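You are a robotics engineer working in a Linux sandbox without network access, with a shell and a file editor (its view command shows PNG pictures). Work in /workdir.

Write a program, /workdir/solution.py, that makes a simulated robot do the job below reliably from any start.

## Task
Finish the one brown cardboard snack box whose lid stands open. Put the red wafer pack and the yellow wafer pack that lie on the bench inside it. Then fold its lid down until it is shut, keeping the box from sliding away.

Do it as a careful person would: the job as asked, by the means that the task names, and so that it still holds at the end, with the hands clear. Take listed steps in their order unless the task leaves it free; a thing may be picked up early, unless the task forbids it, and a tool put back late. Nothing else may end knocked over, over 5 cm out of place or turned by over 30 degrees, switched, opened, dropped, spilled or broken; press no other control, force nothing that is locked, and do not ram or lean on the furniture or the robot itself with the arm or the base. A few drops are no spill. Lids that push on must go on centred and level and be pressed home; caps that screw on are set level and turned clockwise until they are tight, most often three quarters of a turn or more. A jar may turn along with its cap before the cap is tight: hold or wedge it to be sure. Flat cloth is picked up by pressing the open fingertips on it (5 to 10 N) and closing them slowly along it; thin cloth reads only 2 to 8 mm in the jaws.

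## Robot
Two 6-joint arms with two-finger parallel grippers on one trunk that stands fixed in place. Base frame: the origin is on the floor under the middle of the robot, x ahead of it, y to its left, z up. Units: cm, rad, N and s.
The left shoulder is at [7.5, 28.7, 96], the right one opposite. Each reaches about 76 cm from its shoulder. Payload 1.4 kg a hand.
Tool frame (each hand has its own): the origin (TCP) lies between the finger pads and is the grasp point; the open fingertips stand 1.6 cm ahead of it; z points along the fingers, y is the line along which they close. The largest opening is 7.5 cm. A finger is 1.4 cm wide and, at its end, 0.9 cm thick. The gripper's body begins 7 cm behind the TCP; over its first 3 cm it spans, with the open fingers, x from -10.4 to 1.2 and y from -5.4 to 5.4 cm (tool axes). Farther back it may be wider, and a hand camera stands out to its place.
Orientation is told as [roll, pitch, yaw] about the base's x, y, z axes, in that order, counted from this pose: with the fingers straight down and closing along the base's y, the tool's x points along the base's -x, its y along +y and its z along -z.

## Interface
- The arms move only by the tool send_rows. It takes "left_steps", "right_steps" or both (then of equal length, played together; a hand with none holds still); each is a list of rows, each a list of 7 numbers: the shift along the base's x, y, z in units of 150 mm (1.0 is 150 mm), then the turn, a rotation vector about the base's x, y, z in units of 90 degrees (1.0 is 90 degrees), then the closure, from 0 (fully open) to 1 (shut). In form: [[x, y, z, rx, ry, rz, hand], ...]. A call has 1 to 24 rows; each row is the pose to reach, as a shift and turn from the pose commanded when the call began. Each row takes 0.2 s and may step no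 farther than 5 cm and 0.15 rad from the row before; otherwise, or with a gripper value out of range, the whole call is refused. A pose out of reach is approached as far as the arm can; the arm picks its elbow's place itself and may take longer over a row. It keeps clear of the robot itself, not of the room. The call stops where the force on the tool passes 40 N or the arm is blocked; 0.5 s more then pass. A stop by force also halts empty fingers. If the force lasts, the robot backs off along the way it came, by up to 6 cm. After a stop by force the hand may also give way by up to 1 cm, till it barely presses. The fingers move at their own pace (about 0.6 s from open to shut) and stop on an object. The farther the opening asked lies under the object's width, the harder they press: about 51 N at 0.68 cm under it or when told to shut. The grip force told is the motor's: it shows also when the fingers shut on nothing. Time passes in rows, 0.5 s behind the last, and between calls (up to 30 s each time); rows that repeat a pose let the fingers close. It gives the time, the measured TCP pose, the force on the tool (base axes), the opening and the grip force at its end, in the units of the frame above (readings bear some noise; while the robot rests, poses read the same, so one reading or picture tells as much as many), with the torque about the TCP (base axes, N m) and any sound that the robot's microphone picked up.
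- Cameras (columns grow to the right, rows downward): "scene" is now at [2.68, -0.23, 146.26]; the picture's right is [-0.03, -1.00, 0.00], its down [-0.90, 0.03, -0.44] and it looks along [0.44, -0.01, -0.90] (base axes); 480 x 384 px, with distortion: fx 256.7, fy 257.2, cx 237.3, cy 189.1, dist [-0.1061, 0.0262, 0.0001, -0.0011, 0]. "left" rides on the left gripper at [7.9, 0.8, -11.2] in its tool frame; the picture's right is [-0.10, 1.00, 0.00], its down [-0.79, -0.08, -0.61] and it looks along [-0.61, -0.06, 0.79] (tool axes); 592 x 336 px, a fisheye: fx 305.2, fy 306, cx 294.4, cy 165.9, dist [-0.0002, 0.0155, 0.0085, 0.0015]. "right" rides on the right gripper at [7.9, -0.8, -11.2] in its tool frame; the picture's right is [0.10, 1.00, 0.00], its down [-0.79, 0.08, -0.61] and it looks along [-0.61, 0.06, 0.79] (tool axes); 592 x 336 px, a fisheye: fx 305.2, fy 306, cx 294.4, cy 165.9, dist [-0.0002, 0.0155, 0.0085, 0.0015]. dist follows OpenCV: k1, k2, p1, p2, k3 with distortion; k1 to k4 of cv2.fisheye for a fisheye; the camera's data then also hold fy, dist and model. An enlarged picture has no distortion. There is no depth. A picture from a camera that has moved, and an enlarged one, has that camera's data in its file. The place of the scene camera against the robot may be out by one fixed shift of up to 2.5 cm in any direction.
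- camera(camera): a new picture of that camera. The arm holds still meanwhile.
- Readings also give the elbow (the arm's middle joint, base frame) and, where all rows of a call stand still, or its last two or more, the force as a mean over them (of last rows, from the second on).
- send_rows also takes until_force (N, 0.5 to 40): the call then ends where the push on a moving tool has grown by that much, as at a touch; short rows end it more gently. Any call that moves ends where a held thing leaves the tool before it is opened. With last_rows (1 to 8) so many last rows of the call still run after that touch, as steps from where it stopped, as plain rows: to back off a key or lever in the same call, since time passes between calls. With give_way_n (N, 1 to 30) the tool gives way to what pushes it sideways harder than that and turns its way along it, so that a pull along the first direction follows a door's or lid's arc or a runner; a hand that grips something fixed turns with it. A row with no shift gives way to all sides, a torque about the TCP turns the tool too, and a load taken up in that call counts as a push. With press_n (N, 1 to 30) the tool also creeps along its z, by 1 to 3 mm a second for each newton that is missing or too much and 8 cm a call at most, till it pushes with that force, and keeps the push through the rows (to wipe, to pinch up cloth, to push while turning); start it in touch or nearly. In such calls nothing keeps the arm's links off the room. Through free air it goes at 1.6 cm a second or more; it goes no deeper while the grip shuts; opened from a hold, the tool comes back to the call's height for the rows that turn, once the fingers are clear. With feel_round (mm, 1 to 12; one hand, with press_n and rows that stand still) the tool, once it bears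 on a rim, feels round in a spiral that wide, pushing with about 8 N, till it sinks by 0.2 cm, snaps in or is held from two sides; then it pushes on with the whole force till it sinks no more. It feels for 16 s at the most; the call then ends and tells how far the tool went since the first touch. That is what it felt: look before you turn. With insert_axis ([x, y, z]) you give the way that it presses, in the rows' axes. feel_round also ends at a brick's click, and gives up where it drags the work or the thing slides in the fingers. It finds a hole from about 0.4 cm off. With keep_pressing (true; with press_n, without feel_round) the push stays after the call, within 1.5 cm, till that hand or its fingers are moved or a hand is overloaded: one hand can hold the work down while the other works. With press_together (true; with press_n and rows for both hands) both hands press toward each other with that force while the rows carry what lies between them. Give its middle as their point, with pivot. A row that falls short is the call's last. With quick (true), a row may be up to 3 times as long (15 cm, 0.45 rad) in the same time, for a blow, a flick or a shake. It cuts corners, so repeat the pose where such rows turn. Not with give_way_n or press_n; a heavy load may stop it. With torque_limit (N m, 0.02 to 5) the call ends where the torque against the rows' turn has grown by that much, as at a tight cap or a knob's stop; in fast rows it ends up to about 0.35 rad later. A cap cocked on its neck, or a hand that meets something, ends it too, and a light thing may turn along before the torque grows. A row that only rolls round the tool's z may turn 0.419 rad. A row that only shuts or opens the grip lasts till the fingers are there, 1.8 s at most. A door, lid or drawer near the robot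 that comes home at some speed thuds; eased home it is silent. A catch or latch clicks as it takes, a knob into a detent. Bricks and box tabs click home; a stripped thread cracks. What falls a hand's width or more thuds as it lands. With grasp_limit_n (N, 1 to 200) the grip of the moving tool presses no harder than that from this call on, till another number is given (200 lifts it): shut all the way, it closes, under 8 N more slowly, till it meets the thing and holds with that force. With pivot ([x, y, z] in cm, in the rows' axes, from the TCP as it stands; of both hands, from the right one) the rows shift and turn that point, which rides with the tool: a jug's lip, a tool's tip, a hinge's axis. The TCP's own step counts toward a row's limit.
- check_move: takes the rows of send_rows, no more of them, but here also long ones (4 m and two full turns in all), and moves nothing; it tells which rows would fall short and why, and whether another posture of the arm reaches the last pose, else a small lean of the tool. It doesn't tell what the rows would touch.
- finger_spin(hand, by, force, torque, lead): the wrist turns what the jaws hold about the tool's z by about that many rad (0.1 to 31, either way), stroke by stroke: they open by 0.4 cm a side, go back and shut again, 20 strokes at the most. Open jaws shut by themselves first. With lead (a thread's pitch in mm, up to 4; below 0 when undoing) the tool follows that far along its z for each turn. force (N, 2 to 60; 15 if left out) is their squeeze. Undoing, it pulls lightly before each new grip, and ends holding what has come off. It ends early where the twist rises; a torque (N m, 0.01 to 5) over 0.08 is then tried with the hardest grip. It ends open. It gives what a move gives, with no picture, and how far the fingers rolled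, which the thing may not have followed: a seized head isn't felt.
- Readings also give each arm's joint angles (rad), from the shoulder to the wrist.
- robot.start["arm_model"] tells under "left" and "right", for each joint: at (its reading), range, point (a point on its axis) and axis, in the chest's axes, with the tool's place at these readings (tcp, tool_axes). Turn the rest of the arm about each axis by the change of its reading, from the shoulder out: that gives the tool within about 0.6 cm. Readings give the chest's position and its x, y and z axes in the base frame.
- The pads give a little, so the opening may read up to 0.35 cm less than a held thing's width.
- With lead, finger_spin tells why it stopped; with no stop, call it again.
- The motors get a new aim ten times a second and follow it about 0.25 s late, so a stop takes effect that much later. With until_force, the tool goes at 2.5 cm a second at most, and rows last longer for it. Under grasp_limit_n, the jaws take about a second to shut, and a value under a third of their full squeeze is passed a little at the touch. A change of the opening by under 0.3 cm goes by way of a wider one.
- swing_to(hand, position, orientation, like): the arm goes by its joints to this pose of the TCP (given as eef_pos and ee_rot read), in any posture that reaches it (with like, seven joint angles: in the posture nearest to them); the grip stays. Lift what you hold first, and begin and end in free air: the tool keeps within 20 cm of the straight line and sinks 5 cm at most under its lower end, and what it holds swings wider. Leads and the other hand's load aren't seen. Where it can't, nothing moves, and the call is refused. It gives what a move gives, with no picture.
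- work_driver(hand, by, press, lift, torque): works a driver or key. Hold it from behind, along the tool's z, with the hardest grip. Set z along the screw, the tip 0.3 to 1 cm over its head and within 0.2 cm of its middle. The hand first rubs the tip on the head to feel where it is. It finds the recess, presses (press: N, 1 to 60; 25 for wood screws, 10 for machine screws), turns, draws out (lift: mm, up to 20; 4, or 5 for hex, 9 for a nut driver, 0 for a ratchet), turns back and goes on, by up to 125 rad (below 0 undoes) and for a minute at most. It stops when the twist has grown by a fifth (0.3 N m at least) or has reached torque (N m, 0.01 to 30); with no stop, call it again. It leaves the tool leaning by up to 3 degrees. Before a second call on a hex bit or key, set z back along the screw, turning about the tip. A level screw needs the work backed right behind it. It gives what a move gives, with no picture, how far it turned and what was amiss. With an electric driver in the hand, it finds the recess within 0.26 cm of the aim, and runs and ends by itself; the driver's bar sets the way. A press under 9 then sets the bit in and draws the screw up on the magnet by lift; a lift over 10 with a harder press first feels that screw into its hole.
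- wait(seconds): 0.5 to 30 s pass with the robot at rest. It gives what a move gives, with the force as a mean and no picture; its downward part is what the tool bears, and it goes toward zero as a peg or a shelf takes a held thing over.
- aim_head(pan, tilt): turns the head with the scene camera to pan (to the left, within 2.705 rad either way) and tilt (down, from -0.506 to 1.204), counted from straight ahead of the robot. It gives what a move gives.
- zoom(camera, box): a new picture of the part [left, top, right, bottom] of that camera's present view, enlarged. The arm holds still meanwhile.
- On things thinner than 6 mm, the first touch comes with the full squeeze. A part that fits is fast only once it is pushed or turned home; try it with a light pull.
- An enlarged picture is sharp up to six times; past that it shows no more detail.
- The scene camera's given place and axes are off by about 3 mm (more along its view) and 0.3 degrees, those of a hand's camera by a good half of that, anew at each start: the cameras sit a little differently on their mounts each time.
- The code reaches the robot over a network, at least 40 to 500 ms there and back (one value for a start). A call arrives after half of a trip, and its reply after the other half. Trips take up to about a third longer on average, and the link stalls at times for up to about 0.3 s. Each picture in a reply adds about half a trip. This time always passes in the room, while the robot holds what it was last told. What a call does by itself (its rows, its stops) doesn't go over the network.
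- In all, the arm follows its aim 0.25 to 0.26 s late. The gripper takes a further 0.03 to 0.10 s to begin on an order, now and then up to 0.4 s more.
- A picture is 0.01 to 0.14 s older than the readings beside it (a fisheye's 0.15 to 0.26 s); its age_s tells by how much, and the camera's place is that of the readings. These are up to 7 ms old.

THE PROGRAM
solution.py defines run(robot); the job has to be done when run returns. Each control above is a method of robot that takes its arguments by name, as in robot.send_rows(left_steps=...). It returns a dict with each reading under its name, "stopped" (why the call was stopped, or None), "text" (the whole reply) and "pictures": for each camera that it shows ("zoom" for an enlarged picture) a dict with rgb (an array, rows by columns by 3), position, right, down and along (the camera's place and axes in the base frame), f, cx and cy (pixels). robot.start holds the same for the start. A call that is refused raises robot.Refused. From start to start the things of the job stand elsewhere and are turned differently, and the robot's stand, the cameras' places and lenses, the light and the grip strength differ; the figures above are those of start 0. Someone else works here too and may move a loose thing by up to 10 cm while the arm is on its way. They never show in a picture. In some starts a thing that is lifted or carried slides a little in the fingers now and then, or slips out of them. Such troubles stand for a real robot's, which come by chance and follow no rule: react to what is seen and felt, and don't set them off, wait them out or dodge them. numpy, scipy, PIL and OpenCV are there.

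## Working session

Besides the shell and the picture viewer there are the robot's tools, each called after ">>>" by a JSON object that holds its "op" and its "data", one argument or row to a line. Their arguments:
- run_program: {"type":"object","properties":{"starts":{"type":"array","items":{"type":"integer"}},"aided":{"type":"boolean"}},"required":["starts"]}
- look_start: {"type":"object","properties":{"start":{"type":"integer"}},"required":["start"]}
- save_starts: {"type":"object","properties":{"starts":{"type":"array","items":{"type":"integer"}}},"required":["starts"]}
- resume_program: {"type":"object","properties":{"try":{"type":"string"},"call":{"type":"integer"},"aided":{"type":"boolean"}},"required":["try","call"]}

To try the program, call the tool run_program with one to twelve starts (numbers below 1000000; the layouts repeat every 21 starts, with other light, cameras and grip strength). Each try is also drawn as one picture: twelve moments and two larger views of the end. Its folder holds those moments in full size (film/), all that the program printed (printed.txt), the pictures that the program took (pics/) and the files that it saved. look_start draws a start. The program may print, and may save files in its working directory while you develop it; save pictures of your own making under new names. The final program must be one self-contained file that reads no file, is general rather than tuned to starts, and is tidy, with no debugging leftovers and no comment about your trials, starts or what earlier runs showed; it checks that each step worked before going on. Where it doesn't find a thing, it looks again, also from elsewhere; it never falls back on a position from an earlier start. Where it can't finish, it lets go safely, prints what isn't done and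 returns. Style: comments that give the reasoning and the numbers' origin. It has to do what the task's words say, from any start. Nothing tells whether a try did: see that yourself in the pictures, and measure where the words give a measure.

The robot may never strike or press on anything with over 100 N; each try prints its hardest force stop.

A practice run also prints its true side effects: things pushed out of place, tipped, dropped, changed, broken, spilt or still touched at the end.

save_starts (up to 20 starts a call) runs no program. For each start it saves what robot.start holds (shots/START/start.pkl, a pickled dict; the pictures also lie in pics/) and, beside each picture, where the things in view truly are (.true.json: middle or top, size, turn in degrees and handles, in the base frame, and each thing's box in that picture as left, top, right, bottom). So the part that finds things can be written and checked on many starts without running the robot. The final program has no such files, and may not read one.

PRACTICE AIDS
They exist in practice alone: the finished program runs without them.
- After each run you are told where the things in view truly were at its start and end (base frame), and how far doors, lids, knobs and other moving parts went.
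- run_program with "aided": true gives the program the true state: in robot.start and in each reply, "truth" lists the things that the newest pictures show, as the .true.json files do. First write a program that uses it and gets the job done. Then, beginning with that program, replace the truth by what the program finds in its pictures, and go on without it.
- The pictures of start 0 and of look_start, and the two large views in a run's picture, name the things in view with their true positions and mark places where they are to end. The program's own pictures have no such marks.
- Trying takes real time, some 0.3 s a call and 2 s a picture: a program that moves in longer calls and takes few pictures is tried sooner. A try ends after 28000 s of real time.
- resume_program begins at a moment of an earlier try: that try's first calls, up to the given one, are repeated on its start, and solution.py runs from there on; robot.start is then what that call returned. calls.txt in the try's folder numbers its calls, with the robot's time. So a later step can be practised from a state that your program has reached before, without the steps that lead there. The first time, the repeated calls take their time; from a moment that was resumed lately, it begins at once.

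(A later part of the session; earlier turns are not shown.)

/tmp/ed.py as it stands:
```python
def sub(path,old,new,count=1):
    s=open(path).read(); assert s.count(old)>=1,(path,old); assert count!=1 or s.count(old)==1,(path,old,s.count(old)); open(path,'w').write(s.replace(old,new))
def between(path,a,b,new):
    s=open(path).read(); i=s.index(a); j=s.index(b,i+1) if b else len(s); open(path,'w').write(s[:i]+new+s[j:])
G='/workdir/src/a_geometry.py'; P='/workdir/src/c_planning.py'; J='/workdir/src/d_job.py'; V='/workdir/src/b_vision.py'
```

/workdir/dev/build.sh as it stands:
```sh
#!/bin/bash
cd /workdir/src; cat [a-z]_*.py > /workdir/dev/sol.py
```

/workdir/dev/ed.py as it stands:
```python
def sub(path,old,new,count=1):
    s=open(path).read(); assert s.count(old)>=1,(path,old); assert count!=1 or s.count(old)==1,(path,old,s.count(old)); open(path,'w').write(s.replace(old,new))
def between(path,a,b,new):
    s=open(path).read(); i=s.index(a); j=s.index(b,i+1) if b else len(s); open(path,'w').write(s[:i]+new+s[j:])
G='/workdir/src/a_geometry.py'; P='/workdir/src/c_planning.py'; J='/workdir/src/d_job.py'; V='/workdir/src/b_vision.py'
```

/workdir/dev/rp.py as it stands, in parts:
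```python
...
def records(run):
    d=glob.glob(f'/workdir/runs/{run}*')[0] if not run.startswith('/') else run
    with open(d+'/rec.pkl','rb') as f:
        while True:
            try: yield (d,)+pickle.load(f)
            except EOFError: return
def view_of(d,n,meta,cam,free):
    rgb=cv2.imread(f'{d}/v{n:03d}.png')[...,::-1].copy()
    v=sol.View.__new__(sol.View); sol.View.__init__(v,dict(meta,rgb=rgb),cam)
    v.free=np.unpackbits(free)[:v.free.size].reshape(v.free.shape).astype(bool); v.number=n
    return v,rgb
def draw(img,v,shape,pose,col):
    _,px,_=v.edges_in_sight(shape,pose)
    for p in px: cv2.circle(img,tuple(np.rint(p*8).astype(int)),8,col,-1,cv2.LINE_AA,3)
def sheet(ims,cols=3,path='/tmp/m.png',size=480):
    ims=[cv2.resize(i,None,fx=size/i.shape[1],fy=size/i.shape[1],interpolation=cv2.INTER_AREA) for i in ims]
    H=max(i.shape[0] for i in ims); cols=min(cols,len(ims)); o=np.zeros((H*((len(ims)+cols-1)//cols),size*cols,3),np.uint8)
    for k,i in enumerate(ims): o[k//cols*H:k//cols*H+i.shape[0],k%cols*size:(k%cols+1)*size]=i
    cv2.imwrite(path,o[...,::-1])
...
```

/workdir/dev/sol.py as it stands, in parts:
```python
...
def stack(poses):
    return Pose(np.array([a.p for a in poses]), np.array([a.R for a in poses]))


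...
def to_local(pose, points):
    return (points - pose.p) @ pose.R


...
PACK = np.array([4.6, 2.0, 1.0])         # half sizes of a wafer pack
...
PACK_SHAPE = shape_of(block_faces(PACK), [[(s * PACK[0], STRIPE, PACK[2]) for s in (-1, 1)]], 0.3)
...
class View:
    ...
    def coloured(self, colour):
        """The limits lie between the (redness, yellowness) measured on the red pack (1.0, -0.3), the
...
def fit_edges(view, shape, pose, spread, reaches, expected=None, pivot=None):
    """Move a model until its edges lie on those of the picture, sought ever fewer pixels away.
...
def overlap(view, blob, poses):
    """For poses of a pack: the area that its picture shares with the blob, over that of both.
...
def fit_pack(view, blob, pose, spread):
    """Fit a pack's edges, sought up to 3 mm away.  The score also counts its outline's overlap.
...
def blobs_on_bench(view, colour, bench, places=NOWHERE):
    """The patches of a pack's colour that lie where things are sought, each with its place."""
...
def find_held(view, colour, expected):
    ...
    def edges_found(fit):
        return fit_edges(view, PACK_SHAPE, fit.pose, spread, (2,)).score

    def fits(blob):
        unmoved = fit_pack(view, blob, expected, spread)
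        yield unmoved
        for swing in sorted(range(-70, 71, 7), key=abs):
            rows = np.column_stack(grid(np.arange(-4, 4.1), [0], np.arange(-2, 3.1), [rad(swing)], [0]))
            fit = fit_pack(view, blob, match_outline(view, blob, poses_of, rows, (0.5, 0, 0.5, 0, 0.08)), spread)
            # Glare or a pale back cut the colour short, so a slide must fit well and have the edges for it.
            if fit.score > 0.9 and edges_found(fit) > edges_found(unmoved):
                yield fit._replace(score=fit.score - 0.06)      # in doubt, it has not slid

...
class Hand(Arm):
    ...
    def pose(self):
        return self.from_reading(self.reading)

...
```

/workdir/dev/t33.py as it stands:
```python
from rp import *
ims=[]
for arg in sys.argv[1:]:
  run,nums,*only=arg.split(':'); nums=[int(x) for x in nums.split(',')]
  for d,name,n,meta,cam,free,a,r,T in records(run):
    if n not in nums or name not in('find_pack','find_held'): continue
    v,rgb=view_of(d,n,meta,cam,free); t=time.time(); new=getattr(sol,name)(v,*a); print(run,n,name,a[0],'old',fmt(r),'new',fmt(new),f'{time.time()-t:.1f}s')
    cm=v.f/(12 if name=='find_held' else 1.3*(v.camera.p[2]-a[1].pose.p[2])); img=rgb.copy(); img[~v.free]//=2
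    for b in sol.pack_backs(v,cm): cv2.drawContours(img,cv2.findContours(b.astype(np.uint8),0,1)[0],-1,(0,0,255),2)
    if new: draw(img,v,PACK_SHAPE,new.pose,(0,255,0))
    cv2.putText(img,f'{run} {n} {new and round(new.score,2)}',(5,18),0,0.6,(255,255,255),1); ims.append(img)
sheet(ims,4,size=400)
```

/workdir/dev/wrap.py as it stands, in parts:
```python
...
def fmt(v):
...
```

>>> {"op": "run_program", "data": {
  "starts": [44,54,65,78,60,61,62,63,64,66,67,68],
  "aided": true
}}

```text
start 44: the program ran to its end; ended at 399 s after 140 calls; force stops 0; side effects: none; picture: runs/041_start44/film.png
truly, at the start (base frame, cm): wafer pack middle [43.5, -27.8, 72.0], turned -46.0 degrees; snack box top [43.9, -7.9, 71.1], turned -118.0 degrees; wafer pack middle [56.1, 13.7, 72.0], turned 107.0 degrees; lid middle [51.3, -11.8, 83.8], turned to 117.3 degrees (shut 0.0, open 115.0); snack box middle [43.9, -7.9, 74.2], turned -118.0 degrees
truly, at the end (base frame, cm): wafer pack middle [42.4, -6.4, 72.1], turned 62.0 degrees; wafer pack middle [46.1, -8.5, 72.1], turned -117.0 degrees; lid middle [43.2, -6.7, 77.0], turned to 0.8 degrees (shut 0.0, open 115.0)
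truly, parts that move: lid turns from 0 (shut) to 115 (open) degrees: 117.3 at the start, -0 to 119.8 on the way, 0.8 at the end; front wall turns from 0 (shut) to 90 (open) degrees: 0 at the start, 0 to 0 on the way, 0 at the end; front wall turns from 0 (shut) to 90 (open) degrees: 0 at the start, 0 to 0 on the way, 0 at the end; right front corner flap turns from 0 (shut) to 90 (open) degrees: 0 at the start, 0 to 0 on the way, 0 at the end; right front corner flap turns from 0 (shut) to 90 (open) degrees: 0 at the start, 0 to 0 on the way, 0 at the end; left front corner flap turns from 0 (shut) to 90 (open) degrees: 3.6 at the start, 3.6 to 3.6 on the way, 3.6 at the end; left front corner flap turns from 0 (shut) to 90 (open) degrees: 1.1 at the start, 1.1 to 1.1 on the way, 1.1 at the end; right front corner flap turns from 0 (shut) to 90 (open) degrees: 0 at the start, 0 to 0 on the way, 0 at the end
Looking again: test slip.
Both packs are in the box and its lid is shut.

start 54: the program ran to its end; ended at 414 s after 108 calls; force stops 0; side effects: none; picture: runs/041_start54/film.png
truly, at the start (base frame, cm): wafer pack middle [54.8, -40.3, 72.0], turned 143.0 degrees; snack box top [64.0, -1.4, 71.1], turned -175.0 degrees; wafer pack middle [48.1, 22.9, 72.0], turned -126.0 degrees; lid middle [64.8, -9.8, 83.8], turned to 117.4 degrees (shut 0.0, open 115.0)
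truly, at the end (base frame, cm): wafer pack middle [64.0, 0.9, 72.1], turned -174.0 degrees; snack box top [64.2, -1.3, 71.1], turned -175.0 degrees; wafer pack middle [62.4, -3.8, 74.0], turned 165.0 degrees; lid middle [64.1, -0.3, 77.0], turned to 0.8 degrees (shut 0.0, open 115.0)
truly, parts that move: lid turns from 0 (shut) to 115 (open) degrees: 117.4 at the start, -0 to 118.9 on the way, 0.8 at the end; left front corner flap turns from 0 (shut) to 90 (open) degrees: 3.6 at the start, 3.6 to 3.6 on the way, 3.6 at the end; front wall turns from 0 (shut) to 90 (open) degrees: 0 at the start, 0 to 0 on the way, 0 at the end; left side wall turns from 0 (shut) to 90 (open) degrees: 2.2 at the start, 2.2 to 2.5 on the way, 2.2 at the end; left side wall front tab turns from 0 (shut) to 60 (open) degrees: -0 at the start, -0 to -0 on the way, -0 at the end; left front corner flap turns from 0 (shut) to 90 (open) degrees: 3.6 at the start, 3.6 to 3.6 on the way, 3.6 at the end; left front corner flap turns from 0 (shut) to 90 (open) degrees: 1.1 at the start, 1.1 to 1.1 on the way, 1.1 at the end; left side wall rear tab turns from 0 (shut) to 60 (open) degrees: -0 at the start, -0 to -0 on the way, -0 at the end
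Looking again: test slip.
Both packs are in the box and its lid is shut.

start 65: the program ran to its end; ended at 372 s after 126 calls; force stops 0; side effects: none; picture: runs/041_start65/film.png
truly, at the start (base frame, cm): wafer pack middle [43.5, -27.8, 72.0], turned -46.0 degrees; snack box top [43.9, -7.9, 71.1], turned -118.0 degrees; wafer pack middle [56.1, 13.7, 72.0], turned 107.0 degrees; lid middle [51.3, -11.8, 83.8], turned to 117.3 degrees (shut 0.0, open 115.0); snack box middle [43.9, -7.9, 74.2], turned -118.0 degrees
truly, at the end (base frame, cm): wafer pack middle [42.9, -9.6, 72.1], turned -26.0 degrees; wafer pack middle [45.3, -5.2, 72.1], turned 152.0 degrees; lid middle [43.0, -7.0, 77.0], turned to 0.8 degrees (shut 0.0, open 115.0)
truly, parts that move: lid turns from 0 (shut) to 115 (open) degrees: 117.3 at the start, -0 to 119.6 on the way, 0.8 at the end; front wall turns from 0 (shut) to 90 (open) degrees: 0 at the start, 0 to 0 on the way, 0 at the end; right front corner flap turns from 0 (shut) to 90 (open) degrees: 0 at the start, 0 to 0 on the way, 0 at the end; left front corner flap turns from 0 (shut) to 90 (open) degrees: 3.6 at the start, 3.6 to 3.6 on the way, 3.6 at the end; left front corner flap turns from 0 (shut) to 90 (open) degrees: 1.1 at the start, 1.1 to 1.1 on the way, 1.1 at the end; front wall turns from 0 (shut) to 90 (open) degrees: 0 at the start, 0 to 0 on the way, 0 at the end; front wall turns from 0 (shut) to 90 (open) degrees: 0 at the start, 0 to 0 on the way, 0 at the end; right front corner flap tab turns from 0 (shut) to 60 (open) degrees: 0.1 at the start, 0.1 to 0.1 on the way, 0.1 at the end
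Looking again: test slip.
Both packs are in the box and its lid is shut.

start 78: the program ran to its end; ended at 441 s after 139 calls; force stops 0; side effects: none; picture: runs/041_start78/film.png
truly, at the start (base frame, cm): wafer pack middle [57.9, -11.3, 72.0], turned 61.0 degrees; snack box top [47.3, 2.7, 71.1], turned -99.0 degrees; wafer pack middle [61.9, 29.1, 72.0], turned 124.0 degrees; lid middle [55.6, 1.4, 83.8], turned to 117.3 degrees (shut 0.0, open 115.0); snack box middle [47.3, 2.7, 74.2], turned -99.0 degrees
truly, at the end (base frame, cm): wafer pack middle [48.4, 7.1, 72.1], turned -10.0 degrees; snack box top [47.7, 4.0, 71.1], turned -99.0 degrees; wafer pack middle [47.2, 1.0, 72.1], turned 171.0 degrees; lid middle [46.7, 4.2, 77.0], turned to 0.8 degrees (shut 0.0, open 115.0)
truly, parts that move: lid turns from 0 (shut) to 115 (open) degrees: 117.3 at the start, -0 to 122.8 on the way, 0.8 at the end; left front corner flap turns from 0 (shut) to 90 (open) degrees: 3.6 at the start, 3.6 to 178.2 on the way, 3.6 at the end; front wall turns from 0 (shut) to 90 (open) degrees: 0 at the start, 0 to 0 on the way, 0 at the end; right front corner flap turns from 0 (shut) to 90 (open) degrees: 0 at the start, 0 to 0 on the way, 0 at the end; left side wall turns from 0 (shut) to 90 (open) degrees: 2.5 at the start, 2.2 to 2.5 on the way, 2.2 at the end; right side wall turns from 0 (shut) to 90 (open) degrees: 0 at the start, 0 to 0 on the way, 0 at the end; left front corner flap tab turns from 0 (shut) to 60 (open) degrees: -0 at the start, -0 to -0 on the way, -0 at the end; left front corner flap turns from 0 (shut) to 90 (open) degrees: 3.6 at the start, 3.6 to 3.6 on the way, 3.6 at the end
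Looking again: test slip.
Both packs are in the box and its lid is shut.

start 60: the program ran to its end; ended at 469 s after 152 calls; force stops 0; side effects: none; picture: runs/041_start60/film.png
truly, at the start (base frame, cm): wafer pack middle [56.1, -26.9, 72.0], turned 86.0 degrees; snack box top [58.6, 9.3, 71.1], turned -90.0 degrees; wafer pack middle [51.8, 26.1, 72.0], turned 91.0 degrees; lid middle [67.0, 9.3, 83.8], turned to 117.4 degrees (shut 0.0, open 115.0); snack box middle [58.6, 9.3, 74.2], turned -90.0 degrees
truly, at the end (base frame, cm): wafer pack middle [55.3, 8.7, 73.1], turned 101.0 degrees; snack box top [58.7, 8.7, 71.1], turned -89.0 degrees; wafer pack middle [60.6, 8.9, 72.1], turned 91.0 degrees; lid middle [57.6, 8.7, 77.0], turned to 0.8 degrees (shut 0.0, open 115.0)
truly, parts that move: lid turns from 0 (shut) to 115 (open) degrees: 117.4 at the start, -0 to 119.4 on the way, 0.8 at the end; left side wall turns from 0 (shut) to 90 (open) degrees: 2.2 at the start, 2.2 to 2.5 on the way, 2.2 at the end; left front corner flap turns from 0 (shut) to 90 (open) degrees: 3.6 at the start, 3.6 to 3.6 on the way, 3.6 at the end; left back corner flap turns from 0 (shut) to 90 (open) degrees: 0.1 at the start, 0.1 to 0.1 on the way, 0.1 at the end; left front corner flap turns from 0 (shut) to 90 (open) degrees: 178.2 at the start, 178.2 to 178.2 on the way, 178.2 at the end; left front corner flap turns from 0 (shut) to 90 (open) degrees: 1.1 at the start, 1.1 to 1.1 on the way, 1.1 at the end; left back corner flap tab turns from 0 (shut) to 60 (open) degrees: -0 at the start, -0 to -0 on the way, -0 at the end; left front corner flap tab turns from 0 (shut) to 60 (open) degrees: 0 at the start, 0 to 0 on the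 way, 0 at the end
Looking again: test slip.
Both packs are in the box and its lid is shut.

start 61: the program ran to its end; ended at 481 s after 179 calls; force stops 0; side effects: none; picture: runs/041_start61/film.png
truly, at the start (base frame, cm): wafer pack middle [66.8, -23.6, 72.0], turned 170.0 degrees; snack box top [52.2, -6.6, 71.1], turned -118.0 degrees; wafer pack middle [62.4, 22.6, 72.0], turned 157.0 degrees; lid middle [59.6, -10.6, 83.8], turned to 117.4 degrees (shut 0.0, open 115.0); snack box middle [52.2, -6.6, 74.2], turned -118.0 degrees
truly, at the end (base frame, cm): wafer pack middle [50.4, -13.1, 72.1], turned 161.0 degrees; lid middle [50.4, -10.3, 77.0], turned to 0.8 degrees (shut 0.0, open 115.0)
truly, parts that move: lid turns from 0 (shut) to 115 (open) degrees: 117.4 at the start, -0 to 122.8 on the way, 0.8 at the end; left front corner flap turns from 0 (shut) to 90 (open) degrees: 3.6 at the start, 3.6 to 178.2 on the way, 3.6 at the end; front wall turns from 0 (shut) to 90 (open) degrees: 0 at the start, 0 to 0 on the way, 0 at the end; front wall turns from 0 (shut) to 90 (open) degrees: 0 at the start, 0 to 0 on the way, 0 at the end; left front corner flap tab turns from 0 (shut) to 60 (open) degrees: -0 at the start, -0 to -0 on the way, -0 at the end; left front corner flap turns from 0 (shut) to 90 (open) degrees: 3.6 at the start, 3.6 to 3.6 on the way, 3.6 at the end; left front corner flap turns from 0 (shut) to 90 (open) degrees: 1.1 at the start, 1.1 to 1.1 on the way, 1.1 at the end; right front corner flap tab turns from 0 (shut) to 60 (open) degrees: 0.1 at the start, 0.1 to 0.1 on the way, 0.1 at the end
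Looking again: test slip.
Looking again: the box is not where it was.
Both packs are in the box and its lid is shut.

start 62: the program ran to its end; ended at 442 s after 138 calls; force stops 0; side effects: none; picture: runs/041_start62/film.png
truly, at the start (base frame, cm): wafer pack middle [42.6, -33.8, 72.0], turned -125.0 degrees; snack box top [51.1, -8.4, 71.1], turned -128.0 degrees; wafer pack middle [60.4, 15.5, 72.0], turned -165.0 degrees; lid middle [57.7, -13.6, 83.8], turned to 117.4 degrees (shut 0.0, open 115.0); snack box middle [51.1, -8.4, 74.2], turned -128.0 degrees
truly, at the end (base frame, cm): wafer pack middle [52.3, -6.6, 72.1], turned 141.0 degrees; wafer pack middle [48.7, -10.7, 72.1], turned -42.0 degrees; lid middle [50.3, -7.6, 77.0], turned to 0.8 degrees (shut 0.0, open 115.0)
truly, parts that move: lid turns from 0 (shut) to 115 (open) degrees: 117.4 at the start, -0 to 117.8 on the way, 0.8 at the end; left front corner flap turns from 0 (shut) to 90 (open) degrees: 3.6 at the start, 3.6 to 178.2 on the way, 3.6 at the end; front wall turns from 0 (shut) to 90 (open) degrees: 0 at the start, 0 to 0 on the way, 0 at the end; left front corner flap tab turns from 0 (shut) to 60 (open) degrees: -0 at the start, -0 to -0 on the way, -0 at the end; left front corner flap turns from 0 (shut) to 90 (open) degrees: 3.6 at the start, 3.6 to 3.6 on the way, 3.6 at the end; left front corner flap turns from 0 (shut) to 90 (open) degrees: 1.1 at the start, 1.1 to 1.1 on the way, 1.1 at the end; front wall turns from 0 (shut) to 90 (open) degrees: 0 at the start, 0 to 0 on the way, 0 at the end; front wall turns from 0 (shut) to 90 (open) degrees: 0 at the start, 0 to 0 on the way, 0 at the end
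Looking again: test slip.
Both packs are in the box and its lid is shut.

start 63: the program ran to its end; ended at 446 s after 145 calls; force stops 0; side effects: none; picture: runs/041_start63/film.png
truly, at the start (base frame, cm): wafer pack middle [56.5, -34.4, 72.0], turned 17.0 degrees; snack box top [47.5, -5.5, 71.1], turned 147.0 degrees; wafer pack middle [45.5, 26.8, 72.0], turned -109.0 degrees; lid middle [42.9, -12.5, 83.8], turned to 117.4 degrees (shut 0.0, open 115.0); snack box middle [47.5, -5.5, 74.2], turned 147.0 degrees
truly, at the end (base frame, cm): wafer pack middle [48.9, -3.3, 72.1], turned -35.0 degrees; wafer pack middle [46.4, -7.1, 72.1], turned 148.0 degrees; lid middle [48.3, -4.4, 77.0], turned to 0.8 degrees (shut 0.0, open 115.0)
truly, parts that move: lid turns from 0 (shut) to 115 (open) degrees: 117.4 at the start, -0 to 118.1 on the way, 0.8 at the end; right front corner flap turns from 0 (shut) to 90 (open) degrees: 0 at the start, 0 to 0 on the way, 0 at the end; front wall turns from 0 (shut) to 90 (open) degrees: 0 at the start, 0 to 0 on the way, 0 at the end; left front corner flap turns from 0 (shut) to 90 (open) degrees: 3.6 at the start, 3.6 to 3.6 on the way, 3.6 at the end; left front corner flap turns from 0 (shut) to 90 (open) degrees: 1.1 at the start, 1.1 to 1.1 on the way, 1.1 at the end; right side wall turns from 0 (shut) to 90 (open) degrees: 0 at the start, 0 to 0 on the way, 0 at the end; left side wall turns from 0 (shut) to 90 (open) degrees: 2.5 at the start, 2.2 to 2.5 on the way, 2.2 at the end; right front corner flap tab turns from 0 (shut) to 60 (open) degrees: 0.1 at the start, 0.1 to 0.1 on the way, 0.1 at the end
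Looking again: the yellow pack is not where it was.
Looking again: test slip.
Both packs are in the box and its lid is shut.

start 64: the program ran to its end; ended at 433 s after 146 calls; force stops 0; side effects: none; picture: runs/041_start64/film.png
truly, at the start (base frame, cm): wafer pack middle [48.3, -8.0, 72.0], turned 55.0 degrees; snack box top [56.4, 6.5, 71.1], turned -168.0 degrees; wafer pack middle [57.7, 20.9, 72.0], turned -57.0 degrees; lid middle [58.1, -1.7, 83.8], turned to 117.4 degrees (shut 0.0, open 115.0); snack box middle [56.4, 6.5, 74.2], turned -168.0 degrees
truly, at the end (base frame, cm): wafer pack middle [54.5, 6.8, 72.1], turned -79.0 degrees; snack box top [56.8, 6.9, 71.1], turned -169.0 degrees; wafer pack middle [59.4, 7.6, 72.1], turned -80.0 degrees; lid middle [56.6, 7.9, 77.0], turned to 0.8 degrees (shut 0.0, open 115.0)
truly, parts that move: lid turns from 0 (shut) to 115 (open) degrees: 117.4 at the start, -0 to 117.6 on the way, 0.8 at the end; left front corner flap turns from 0 (shut) to 90 (open) degrees: 3.6 at the start, 3.6 to 3.6 on the way, 3.6 at the end; left side wall turns from 0 (shut) to 90 (open) degrees: 2.2 at the start, 2.2 to 2.2 on the way, 2.2 at the end; left side wall front tab turns from 0 (shut) to 60 (open) degrees: -0 at the start, -0 to -0 on the way, -0 at the end; left front corner flap tab turns from 0 (shut) to 60 (open) degrees: -0 at the start, -0 to -0 on the way, -0 at the end; left front corner flap turns from 0 (shut) to 90 (open) degrees: 3.6 at the start, 3.6 to 3.6 on the way, 3.6 at the end; left front corner flap turns from 0 (shut) to 90 (open) degrees: 1.1 at the start, 1.1 to 1.1 on the way, 1.1 at the end; left side wall rear tab turns from 0 (shut) to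 60 (open) degrees: -0 at the start, -0 to -0 on the way, -0 at the end
Looking again: test slip.
Both packs are in the box and its lid is shut.

start 66: the program ran to its end; ended at 474 s after 171 calls; force stops 0; side effects: none; picture: runs/041_start66/film.png
truly, at the start (base frame, cm): wafer pack middle [62.7, -29.8, 72.0], turned 32.0 degrees; snack box top [58.1, -3.6, 71.1], turned -1.0 degrees; wafer pack middle [49.5, 17.0, 72.0], turned -93.0 degrees; lid middle [58.3, 4.8, 83.8], turned to 117.4 degrees (shut 0.0, open 115.0); snack box middle [58.1, -3.6, 74.2], turned -1.0 degrees
truly, at the end (base frame, cm): wafer pack middle [58.5, -6.6, 72.1], turned 10.0 degrees; snack box top [58.2, -3.8, 71.1], turned -2.0 degrees; wafer pack middle [58.2, -3.0, 73.5], turned -17.0 degrees; lid middle [58.2, -4.9, 77.0], turned to 0.8 degrees (shut 0.0, open 115.0)
truly, parts that move: lid turns from 0 (shut) to 115 (open) degrees: 117.4 at the start, -0 to 119.5 on the way, 0.8 at the end; left front corner flap tab turns from 0 (shut) to 60 (open) degrees: -0 at the start, -0 to -0 on the way, -0 at the end; front wall turns from 0 (shut) to 90 (open) degrees: 0 at the start, 0 to 0 on the way, 0 at the end; right front corner flap turns from 0 (shut) to 90 (open) degrees: 0 at the start, 0 to 0 on the way, 0 at the end; left front corner flap turns from 0 (shut) to 90 (open) degrees: 3.6 at the start, 3.6 to 3.6 on the way, 3.6 at the end; right side wall turns from 0 (shut) to 90 (open) degrees: 0 at the start, 0 to 0 on the way, 0 at the end; left side wall turns from 0 (shut) to 90 (open) degrees: 2.5 at the start, 2.2 to 2.5 on the way, 2.2 at the end; left front corner flap turns from 0 (shut) to 90 (open) degrees: 3.6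 at the start, 3.6 to 3.6 on the way, 3.6 at the end
Looking again: test slip.
Looking again: the red pack is not where it was.
Both packs are in the box and its lid is shut.

start 67: the program ran to its end; ended at 423 s after 142 calls; force stops 0; side effects: none; picture: runs/041_start67/film.png
truly, at the start (base frame, cm): wafer pack middle [50.0, -22.2, 72.0], turned -156.0 degrees; snack box top [50.9, -7.0, 71.1], turned -111.0 degrees; wafer pack middle [61.0, 8.4, 72.0], turned 50.0 degrees; lid middle [58.8, -10.0, 83.8], turned to 117.4 degrees (shut 0.0, open 115.0); snack box middle [50.9, -7.0, 74.2], turned -111.0 degrees
truly, at the end (base frame, cm): wafer pack middle [51.4, -5.1, 72.1], turned 160.0 degrees; snack box top [50.8, -6.8, 71.1], turned -110.0 degrees; wafer pack middle [49.9, -9.4, 72.1], turned -22.0 degrees; lid middle [49.8, -6.4, 77.0], turned to 0.8 degrees (shut 0.0, open 115.0)
truly, parts that move: lid turns from 0 (shut) to 115 (open) degrees: 117.4 at the start, -0 to 118.7 on the way, 0.8 at the end; left front corner flap turns from 0 (shut) to 90 (open) degrees: 3.6 at the start, 3.6 to 3.6 on the way, 3.6 at the end; left front corner flap tab turns from 0 (shut) to 60 (open) degrees: -0 at the start, -0 to -0 on the way, -0 at the end; front wall turns from 0 (shut) to 90 (open) degrees: 0 at the start, 0 to 0 on the way, 0 at the end; front wall turns from 0 (shut) to 90 (open) degrees: 0 at the start, 0 to 0 on the way, 0 at the end; right front corner flap tab turns from 0 (shut) to 60 (open) degrees: 0.1 at the start, 0.1 to 0.1 on the way, 0.1 at the end; right front corner flap turns from 0 (shut) to 90 (open) degrees: 0 at the start, 0 to 0 on the way, 0 at the end; right front corner flap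 turns from 0 (shut) to 90 (open) degrees: 0 at the start, 0 to 0 on the way, 0 at the end
Looking again: test slip.
Both packs are in the box and its lid is shut.

start 68: the program ran to its end; ended at 353 s after 139 calls; force stops 0; side effects: none; picture: runs/041_start68/film.png
truly, at the start (base frame, cm): wafer pack middle [64.3, -27.4, 72.0], turned 76.0 degrees; snack box top [50.0, 3.8, 71.1], turned -156.0 degrees; wafer pack middle [65.4, 20.1, 72.0], turned 165.0 degrees; lid middle [53.4, -3.9, 83.8], turned to 117.3 degrees (shut 0.0, open 115.0); snack box middle [50.0, 3.8, 74.2], turned -156.0 degrees
truly, at the end (base frame, cm): wafer pack middle [52.9, 5.3, 72.1], turned -65.0 degrees; snack box top [50.1, 4.1, 71.1], turned -156.0 degrees; wafer pack middle [48.8, 3.6, 72.1], turned 114.0 degrees; lid middle [49.6, 5.1, 77.0], turned to 0.8 degrees (shut 0.0, open 115.0)
truly, parts that move: lid turns from 0 (shut) to 115 (open) degrees: 117.3 at the start, -0 to 120.1 on the way, 0.8 at the end; right front corner flap turns from 0 (shut) to 90 (open) degrees: 0 at the start, 0 to 0 on the way, 0 at the end; front wall turns from 0 (shut) to 90 (open) degrees: 0 at the start, 0 to 0 on the way, 0 at the end; left front corner flap turns from 0 (shut) to 90 (open) degrees: 3.6 at the start, 1.1 to 178.2 on the way, 3.6 at the end; right side wall turns from 0 (shut) to 90 (open) degrees: 0 at the start, 0 to 0 on the way, 0 at the end; left side wall turns from 0 (shut) to 90 (open) degrees: 2.5 at the start, 2.2 to 2.5 on the way, 2.2 at the end; front wall turns from 0 (shut) to 90 (open) degrees: 0 at the start, 0 to 0 on the way, 0 at the end; front wall turns from 0 (shut) to 90 (open) degrees: 0 at the start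, 0 to 0 on the way, 0 at the end
Looking again: test slip.
Both packs are in the box and its lid is shut.
```

```bash
cd /workdir/dev; python3 sm.py 041; grep -v "settle\|measure_box\|fit_nearby\|align" ../runs/041_start61/log.txt | sed -n '/SCENARIO/,/box is not where/p' | cut -c1-210
```

```text
041_start44 Frr thud !test slip Frr R6.9 Fly R5.2 C1.7r17 thud t396.7
041_start54 Frr R5.0 Fly !test slip C1.3r8 thud t410.3
041_start60 Frr !test slip pack:v045=0.76 Flr held:v066=0 held:v070=0 R10.4 Fly R4.4 C5.7l9 thud t467.0
041_start61 Frr DRAG Frr R1.6 Fly !test slip Fly !the box is not where it was arby:v132=0.46 R3.1 C2.8r9 thud t479.3
041_start62 Frr R1.9 Fly !test slip Fly R3.8 C1.9r8 t440.3
041_start63 Frr R4.6 Fly pack:v054=0.65 !the yellow pack is not where it was Fly !test slip Fly R5.3 C1.2r8 thud t443.9
041_start64 Flr thud !test slip Fly R3.5 C1.3r8 C1.3r8 thud t430.6
041_start65 Frr R1.8 Fly !test slip Fly R3.7 C1.6r17 t368.3
041_start66 Frr Frr !test slip pack:v038=0 pack:v047=0 pack:v048=0 pack:v049=0 Frr pack:v057=0 !the red pack is not where it was pack:v063=0 pack:v072=0 pack:v073=0 pack:v074=0 Frr held:v093=0 held:v095=0 R8.6 Fly R6.8 C1.1l9 thud t472.5
041_start67 Frr R1.9 Fly !test slip Fry R4.1 C2.6r9 t419.8
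041_start68 Frr thud !test slip Frr R4.9 Fly Fly R3.6 C1.0r9 t349.8
041_start78 Frr !test slip Frr R1.7 Fly R2.2 C3.0r17 t439.2
     SCENARIO {'slip': 0.62, 'nth': 2} pack at [52.2   1.18 83.39]
        T pack [53.1, -4.8, 72.1] 155.0 0 box [52.2, -6.6, 71.1] -118.0 pack [54.7, 6.4, 72.0] 149.0 180 lid 122.8 
     - work_jaws left 5.42 -> None 5.45 [0.0s]
     - work_jaws left -> None 0.01 [0.0s]
     ! travel test slip
   ! put_in_box test slip
 ! stow test slip
 > survey 
   - travel left P([ 24.   45.1 100.7] z[-0.01 -0.02 -1.  ] y-176) 4.00 -> None err [0.26 0.09 0.35] 0.3 lead [0.  0.  0.4] w0.01 [0.2s]
   > find_packs 
     - find_pack v106 yellow -> Fit(0.96 n177 P([55.6  5.  72.7] z[-0.01 -0.03  1.  ] y149))  [0.8s]
     - find_pack v107 yellow -> Fit(0.96 n177 P([55.4  5.  73. ] z[-0.02 -0.02  1.  ] y149))  [0.8s]
     - find_pack v108 yellow -> Fit(0.96 n177 P([55.6  5.  72.7] z[-0.03 -0.02  1.  ] y-31))  [0.7s]
     surface 179 [ 52. -54.  72.] [77.  33.5 72. ]
 > stow yellow
   - costs_of_sides yellow -> [0. 0. 0. 0.]  [0.0s]
   - direct_plan yellow [0. 0. 0. 0.] -> Plan(4.2 left G(0.8 P([55.2  5.3 74.1] z[ 0.47 -0.36 -0.81] y153) roll -5 [0. 0. 5.]) None)  [5.0s]
   - relay_plan yellow [0. 0. 0. 0.] 4.19 -> None  [0.9s]
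   > fetch yellow left G(0.8 P([55.2  5.3 74.1] z[ 0.47 -0.36 -0.81] y153) roll -5 [0. 0. 5.])
     - travel left P([51.9  7.9 79.7] z[ 0.47 -0.36 -0.81] y153) -> None err [0.16 0.18 0.78] 0.5 lead [0.  0.  0.4] w6.19 [0.4s]
     - find_pack v111 yellow -> Fit(0.90 n141 P([55.3  5.4 73.2] z[ 0.03 -0.02  1.  ] y148))  [26.3s]
     - find_pack v116 yellow -> Fit(0.89 n141 P([55.5  5.  72.8] z[-0.01  0.01  1.  ] y-31))  [27.5s]
     - find_pack v118 yellow -> Fit(0.92 n141 P([55.7  4.8 72.8] z[-0.    0.02  1.  ] y-31))  [11.9s]
        T pack [53.1, -4.8, 72.1] 155.0 0 box [52.2, -6.6, 71.1] -118.0 pack [54.5, 6.2, 72.0] 149.0 180 lid 122.8 
     - work_jaws left -> None 3.99 [0.0s]
        T pack [53.1, -4.8, 72.1] 155.0 0 box [52.2, -6.6, 71.1] -118.0 pack [53.8, 6.5, 75.1] 149.0 178 lid 122.8 
     - find_held v122 yellow P([0.6 0.  1.3] z[-0.58 -0.11 -0.81] y-180) -> Fit(0.88 n111 P([2.7 0.1 3.8] z[-0.96 -0.06 -0.27] y178))  [5.2s]
     - sight_load left v122 -> None P([2.7 0.1 3.8] z[-0.96 -0.06 -0.27] y178) w3.99 [5.2s]
   < fetch  -> True  [73.2s]
   > put_in_box left [0. 0. 0. 0.]
     carry: highest 10.2 length 18 least x 50
     - travel left P([49.9 -9.4 86.9] z[ 0.78 -0.45 -0.43] y159) -> None err [-0.11  0.25 -0.68] 1.7 lead [0.  0.  0.4] w3.99 [0.7s]
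        T pack [52.4, -8.7, 72.1] 162.0 0 box [51.8, -10.9, 71.1] -110.0 pack [49.4, -8.2, 83.6] 152.0 154 lid 120.4 
     - find_held v124 yellow P([2.7 0.1 3.8] z[-0.96 -0.06 -0.27] y178) -> Fit(1.07 n111 P([2.7 0.1 3.8] z[-0.96 -0.06 -0.27] y177))  [0.1s]
     - sight_load left v124 -> None P([2.7 0.1 3.8] z[-0.96 -0.06 -0.27] y177) w3.99 [0.2s]
     ! watch_box the box is not where it was
```

```bash
cd /workdir/dev; export OMP_NUM_THREADS=1 OPENBLAS_NUM_THREADS=1; python3 t33.py 041_start61:118,122,124 041_start66:38,57,93,95 041_start60:45,66,70 041_start63:54 | cut -c1-200
```

```text
041_start61 118 find_pack yellow old Fit(0.92 n141 P([55.7  4.8 72.8] z[-0.    0.02  1.  ] y-31)) new Fit(0.92 n141 P([55.7  4.8 72.8] z[-0.    0.02  1.  ] y-31)) 6.5s
041_start61 122 find_held yellow old Fit(0.88 n111 P([2.7 0.1 3.8] z[-0.96 -0.06 -0.27] y178)) new Fit(0.88 n111 P([2.7 0.1 3.8] z[-0.96 -0.06 -0.27] y178)) 2.6s
041_start61 124 find_held yellow old Fit(1.07 n111 P([2.7 0.1 3.8] z[-0.96 -0.06 -0.27] y177)) new Fit(1.07 n111 P([2.7 0.1 3.8] z[-0.96 -0.06 -0.27] y177)) 0.1s
041_start66 38 find_pack red old None new None 2.4s
041_start66 57 find_pack red old None new None 10.9s
041_start66 93 find_held red old None new None 2.2s
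041_start66 95 find_held red old None new None 1.5s
041_start60 45 find_pack red old Fit(0.76 n111 P([58.7  5.9 76.4] z[ 0.97 -0.08  0.23] y-18)) new Fit(0.76 n111 P([58.7  5.9 76.4] z[ 0.97 -0.08  0.23] y-18)) 7.5s
041_start60 66 find_held red old None new None 1.1s
041_start60 70 find_held red old None new None 1.5s
041_start63 54 find_pack yellow old Fit(0.65 n135 P([46.1 24.7 74.3] z[0.   0.01 1.  ] y-129)) new Fit(0.65 n135 P([46.1 24.7 74.3] z[0.   0.01 1.  ] y-129)) 5.0s
```

View /tmp/m.png

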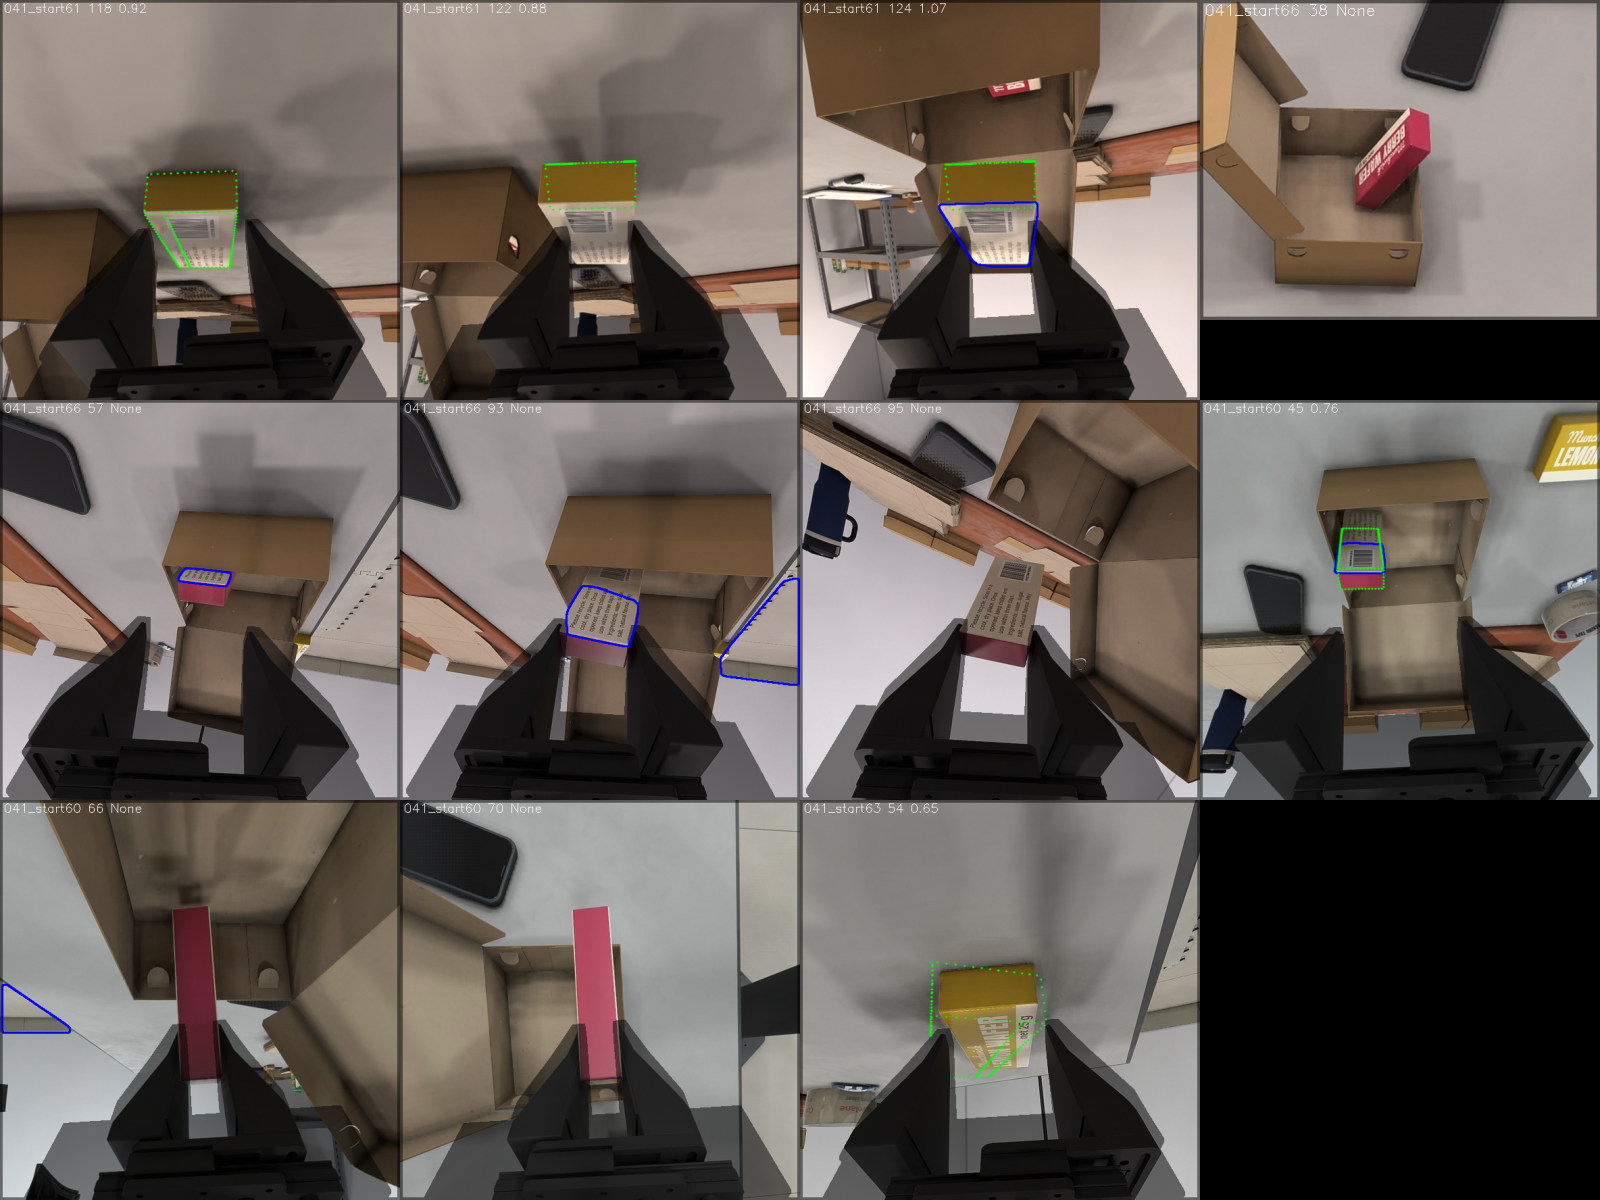

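```bash
cd /workdir/dev; export OMP_NUM_THREADS=1 OPENBLAS_NUM_THREADS=1; cat > /tmp/e.py <<'E'
from ed import *
sub(V,'''            # Glare or a pale back cut the colour short, so a slide must fit well and have the edges for it.
            if fit.score > 0.9 and edges_found(fit) > edges_found(unmoved):
''','''            # Glare or a pale back cut the colour short, down to the pack's end.  So a slide must fit well,
            # show more than that end and have the edges on its side.
            end_on = (np.abs(to_local(fit.pose, view.camera.p)) < PACK + 0.8)[1:].all()
            if fit.score > 0.85 and not end_on and edges_found(fit) > edges_found(unmoved):
''')
E
PYTHONPATH=. python3 /tmp/e.py; bash build.sh; python3 t33.py 041_start61:122 039_start44:104 | cut -c1-200;  grep -v "measure_box\|fit_nearby\|align" ../runs/041_start63/log.txt | sed -n '/> stow yellow/,/not where/p' | head -24| cut -c1-210; grep -n "find_pack.*yellow" ../runs/041_start63/log.txt | head -3
```

```text
041_start61 122 find_held yellow old Fit(0.88 n111 P([2.7 0.1 3.8] z[-0.96 -0.06 -0.27] y178)) new Fit(0.87 n108 P([ 0.6 -0.   1.3] z[-0.58 -0.07 -0.81] y180)) 2.7s
039_start44 104 find_held yellow old Fit(0.76 n111 P([ 2.8 -0.1  3.9] z[-0.96 -0.06 -0.26] y177)) new None 1.5s
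 > stow yellow
   - costs_of_sides yellow -> [0. 0. 0. 0.]  [0.0s]
   - direct_plan yellow [0. 0. 0. 0.] -> Plan(5.6 left G(0.9 P([45.4 24.7 74.8] z[-0.23 -0.41 -0.88] y72) roll -5 [0. 0. 5.]) None)  [24.5s]
   - relay_plan yellow [0. 0. 0. 0.] 5.63 -> None  [1.7s]
   > visit_box left
     - travel left P([47.5 -2.5 92.1] z[ 0.31 -0.27 -0.91] y-179) -> None err [-0.03  0.45  0.67] 0.7 lead [0.  0.  0.4] w7.49 [0.1s]
   - direct_plan yellow [0. 0. 0. 0.] -> Plan(5.7 left G(0.0 P([45.6 25.4 74.4] z[ 0.2   0.55 -0.81] y-110) roll 0 [0. 0. 5.]) None)  [25.8s]
   - relay_plan yellow [0. 0. 0. 0.] 5.70 -> None  [2.2s]
   > fetch yellow left G(0.0 P([45.6 25.4 74.4] z[ 0.2   0.55 -0.81] y-110) roll 0 [0. 0. 5.])
     - travel left P([44.1 21.5 80.1] z[ 0.2   0.55 -0.81] y-110) -> None err [-0.33 -0.21 -0.17] 1.2 lead [0.  0.  0.4] w6.21 [0.2s]
     - find_pack v049 yellow -> Fit(1.09 n141 P([45.8 26.8 73.5] z[-0.01 -0.01  1.  ] y-109))  [0.5s]
     - settle left P([45.  24.7 76.9] z[ 0.19  0.56 -0.81] y-109) -> None err [-0.06 -0.06  0.12] 0.4 lead [-0.24  0.25 -0.29] w6.21 [0.0s]
     - find_pack v052 yellow -> Fit(1.09 n141 P([45.6 26.7 73.4] z[-0.01 -0.02  1.  ] y-109))  [0.2s]
     - settle left P([45.5 26.3 74.4] z[ 0.19  0.56 -0.81] y-109) -> None err [-0.14  0.    0.09] 0.2 lead [-0.24  0.25 -0.29] w6.21 [0.0s]
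     - find_pack v054 yellow -> Fit(0.65 n135 P([46.1 24.7 74.3] z[0.   0.01 1.  ] y-129))  [7.6s]
   ! fetch the yellow pack is not where it was
 > stow yellow
   - costs_of_sides yellow -> [0. 0. 0. 0.]  [0.0s]
   - direct_plan yellow [0. 0. 0. 0.] -> Plan(5.7 left G(0.0 P([45.6 25.4 74.4] z[ 0.2   0.55 -0.81] y-110) roll 0 [0. 0. 5.]) None)  [31.7s]
   - relay_plan yellow [0. 0. 0. 0.] 5.70 -> None  [1.9s]
   > fetch yellow left G(0.0 P([45.6 25.4 74.4] z[ 0.2   0.55 -0.81] y-110) roll 0 [0. 0. 5.])
     - travel left P([44.1 21.5 80.1] z[ 0.2   0.55 -0.81] y-110) -> None err [0.06 0.03 0.79] 0.5 lead [0.  0.  0.4] w6.21 [0.3s]
     - find_pack v065 yellow -> Fit(1.09 n141 P([45.7 26.6 73.4] z[-0.01 -0.01  1.  ] y-109))  [0.4s]
     - settle left P([45.  24.5 76.9] z[ 0.19  0.55 -0.81] y-109) -> None err [ 0.01 -0.04 -0.02] 0.2 lead [ 0.08  0.19 -0.15] w6.21 [0.1s]
8:     - find_pack v009 yellow -> Fit(0.98 n177 P([45.7 25.8 73.4] z[-0.  0.  1.] y-110))  [0.2s]
63:     - find_pack v043 yellow -> Fit(0.98 n177 P([45.7 25.8 73.4] z[-0.  0.  1.] y-110))  [0.4s]
77:     - find_pack v049 yellow -> Fit(1.09 n141 P([45.8 26.8 73.5] z[-0.01 -0.01  1.  ] y-109))  [0.5s]
```

```bash
cd /workdir/dev; export OMP_NUM_THREADS=1 OPENBLAS_NUM_THREADS=1; cat > t49.py <<'E'
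from rp import *
ims=[]
for d,name,n,meta,cam,free,a,r,T in records('041_start63'):
    if name!='find_pack' or n not in (52,54,70,71,72): continue
    v,rgb=view_of(d,n,meta,cam,free); known=a[-1]; print(n,cam.p,meta.get('age_s'))
    bl=blobs_on_bench(v,a[0],a[1].pose.p[2],known.p); img=rgb.copy(); draw(img,v,PACK_SHAPE,known,(255,0,0))
    for b,m in bl:
        f=fit_pack(v,b,known,(1,1,0.7,.025,.025,.1)); print(b.sum(),m,fmt(f)); cv2.drawContours(img,cv2.findContours(b.astype(np.uint8),0,1)[0],-1,(0,0,255),1)
    ims.append(img); ims.append(np.dstack([v.coloured(a[0])*255]*3).astype(np.uint8))
sheet(ims,4,size=400)
E
python3 t49.py
```

```text
52 [39.94 12.67 81.57] 0.248
13929 [44.63 23.78 74.01] Fit(1.09 n141 P([45.6 26.7 73.4] z[-0.01 -0.02  1.  ] y-109))
54 [40.22 14.39 78.92] 0.23
18261 [44.   22.92 74.01] Fit(0.64 n132 P([45.7 26.6 73.4] z[0.01 0.01 1.  ] y-109))
```

View /tmp/m.png

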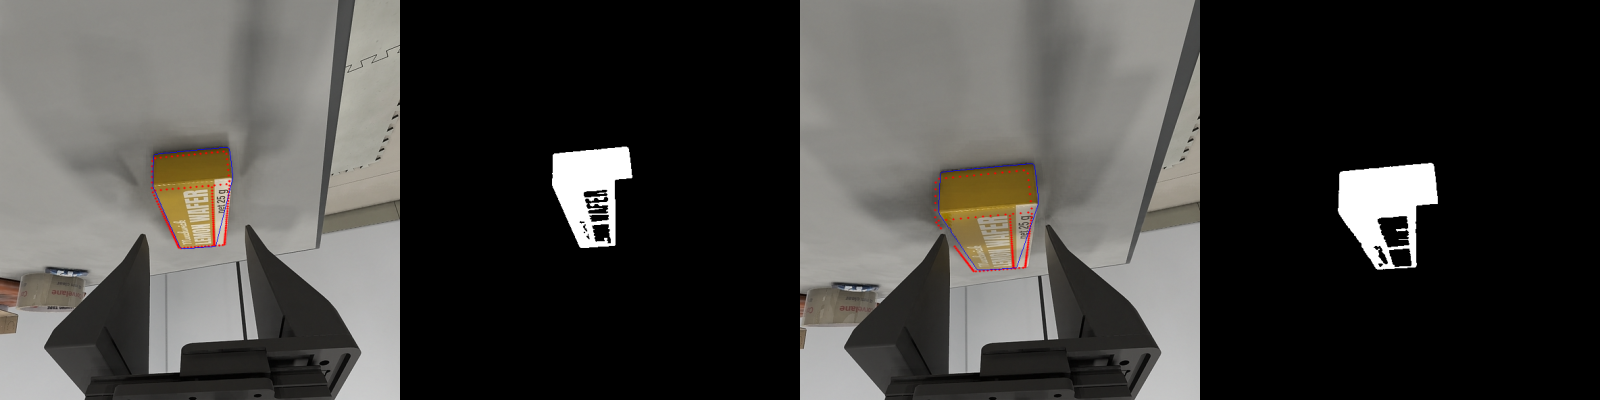

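```bash
cd /workdir/dev; export OMP_NUM_THREADS=1 OPENBLAS_NUM_THREADS=1; cat > t49.py <<'E'
from rp import *
ims=[]
for d,name,n,meta,cam,free,a,r,T in records('041_start63'):
    if name!='find_pack' or n not in (54,): continue
    v,rgb=view_of(d,n,meta,cam,free); known=a[-1]
    bl=blobs_on_bench(v,a[0],a[1].pose.p[2],known.p); 
    for b,m in bl:
        f=fit_pack(v,b,known,(1,1,0.7,.025,.025,.1)); print(overlap(v,b,stack([f.pose,known])),fit_edges(v,PACK_SHAPE,f.pose,(1,1,0.7,.025,.025,.1),(2,)).score)
        img=rgb.copy(); img[~v.free]//=2; draw(img,v,PACK_SHAPE,f.pose,(255,0,0)); ims.append(img[180:400,150:370].copy())
        f=fit_edges(v,PACK_SHAPE,known,(1,1,0.7,.025,.025,.1),(14,14,10,7,4,3,2,2)); print(fmt(f),overlap(v,b,stack([f.pose])),v.f,rgb.shape)
        img=rgb.copy(); draw(img,v,PACK_SHAPE,f.pose,(255,0,0)); ims.append(img[180:400,150:370].copy())
sheet(ims,4,size=600)
E
python3 t49.py
```

```text
[0.79 0.88] 0.41055408289641954
Fit(0.78 n141 P([45.4 26.8 73.2] z[-0.   -0.02  1.  ] y-109)) [0.97] 354.3 (592, 592, 3)
```

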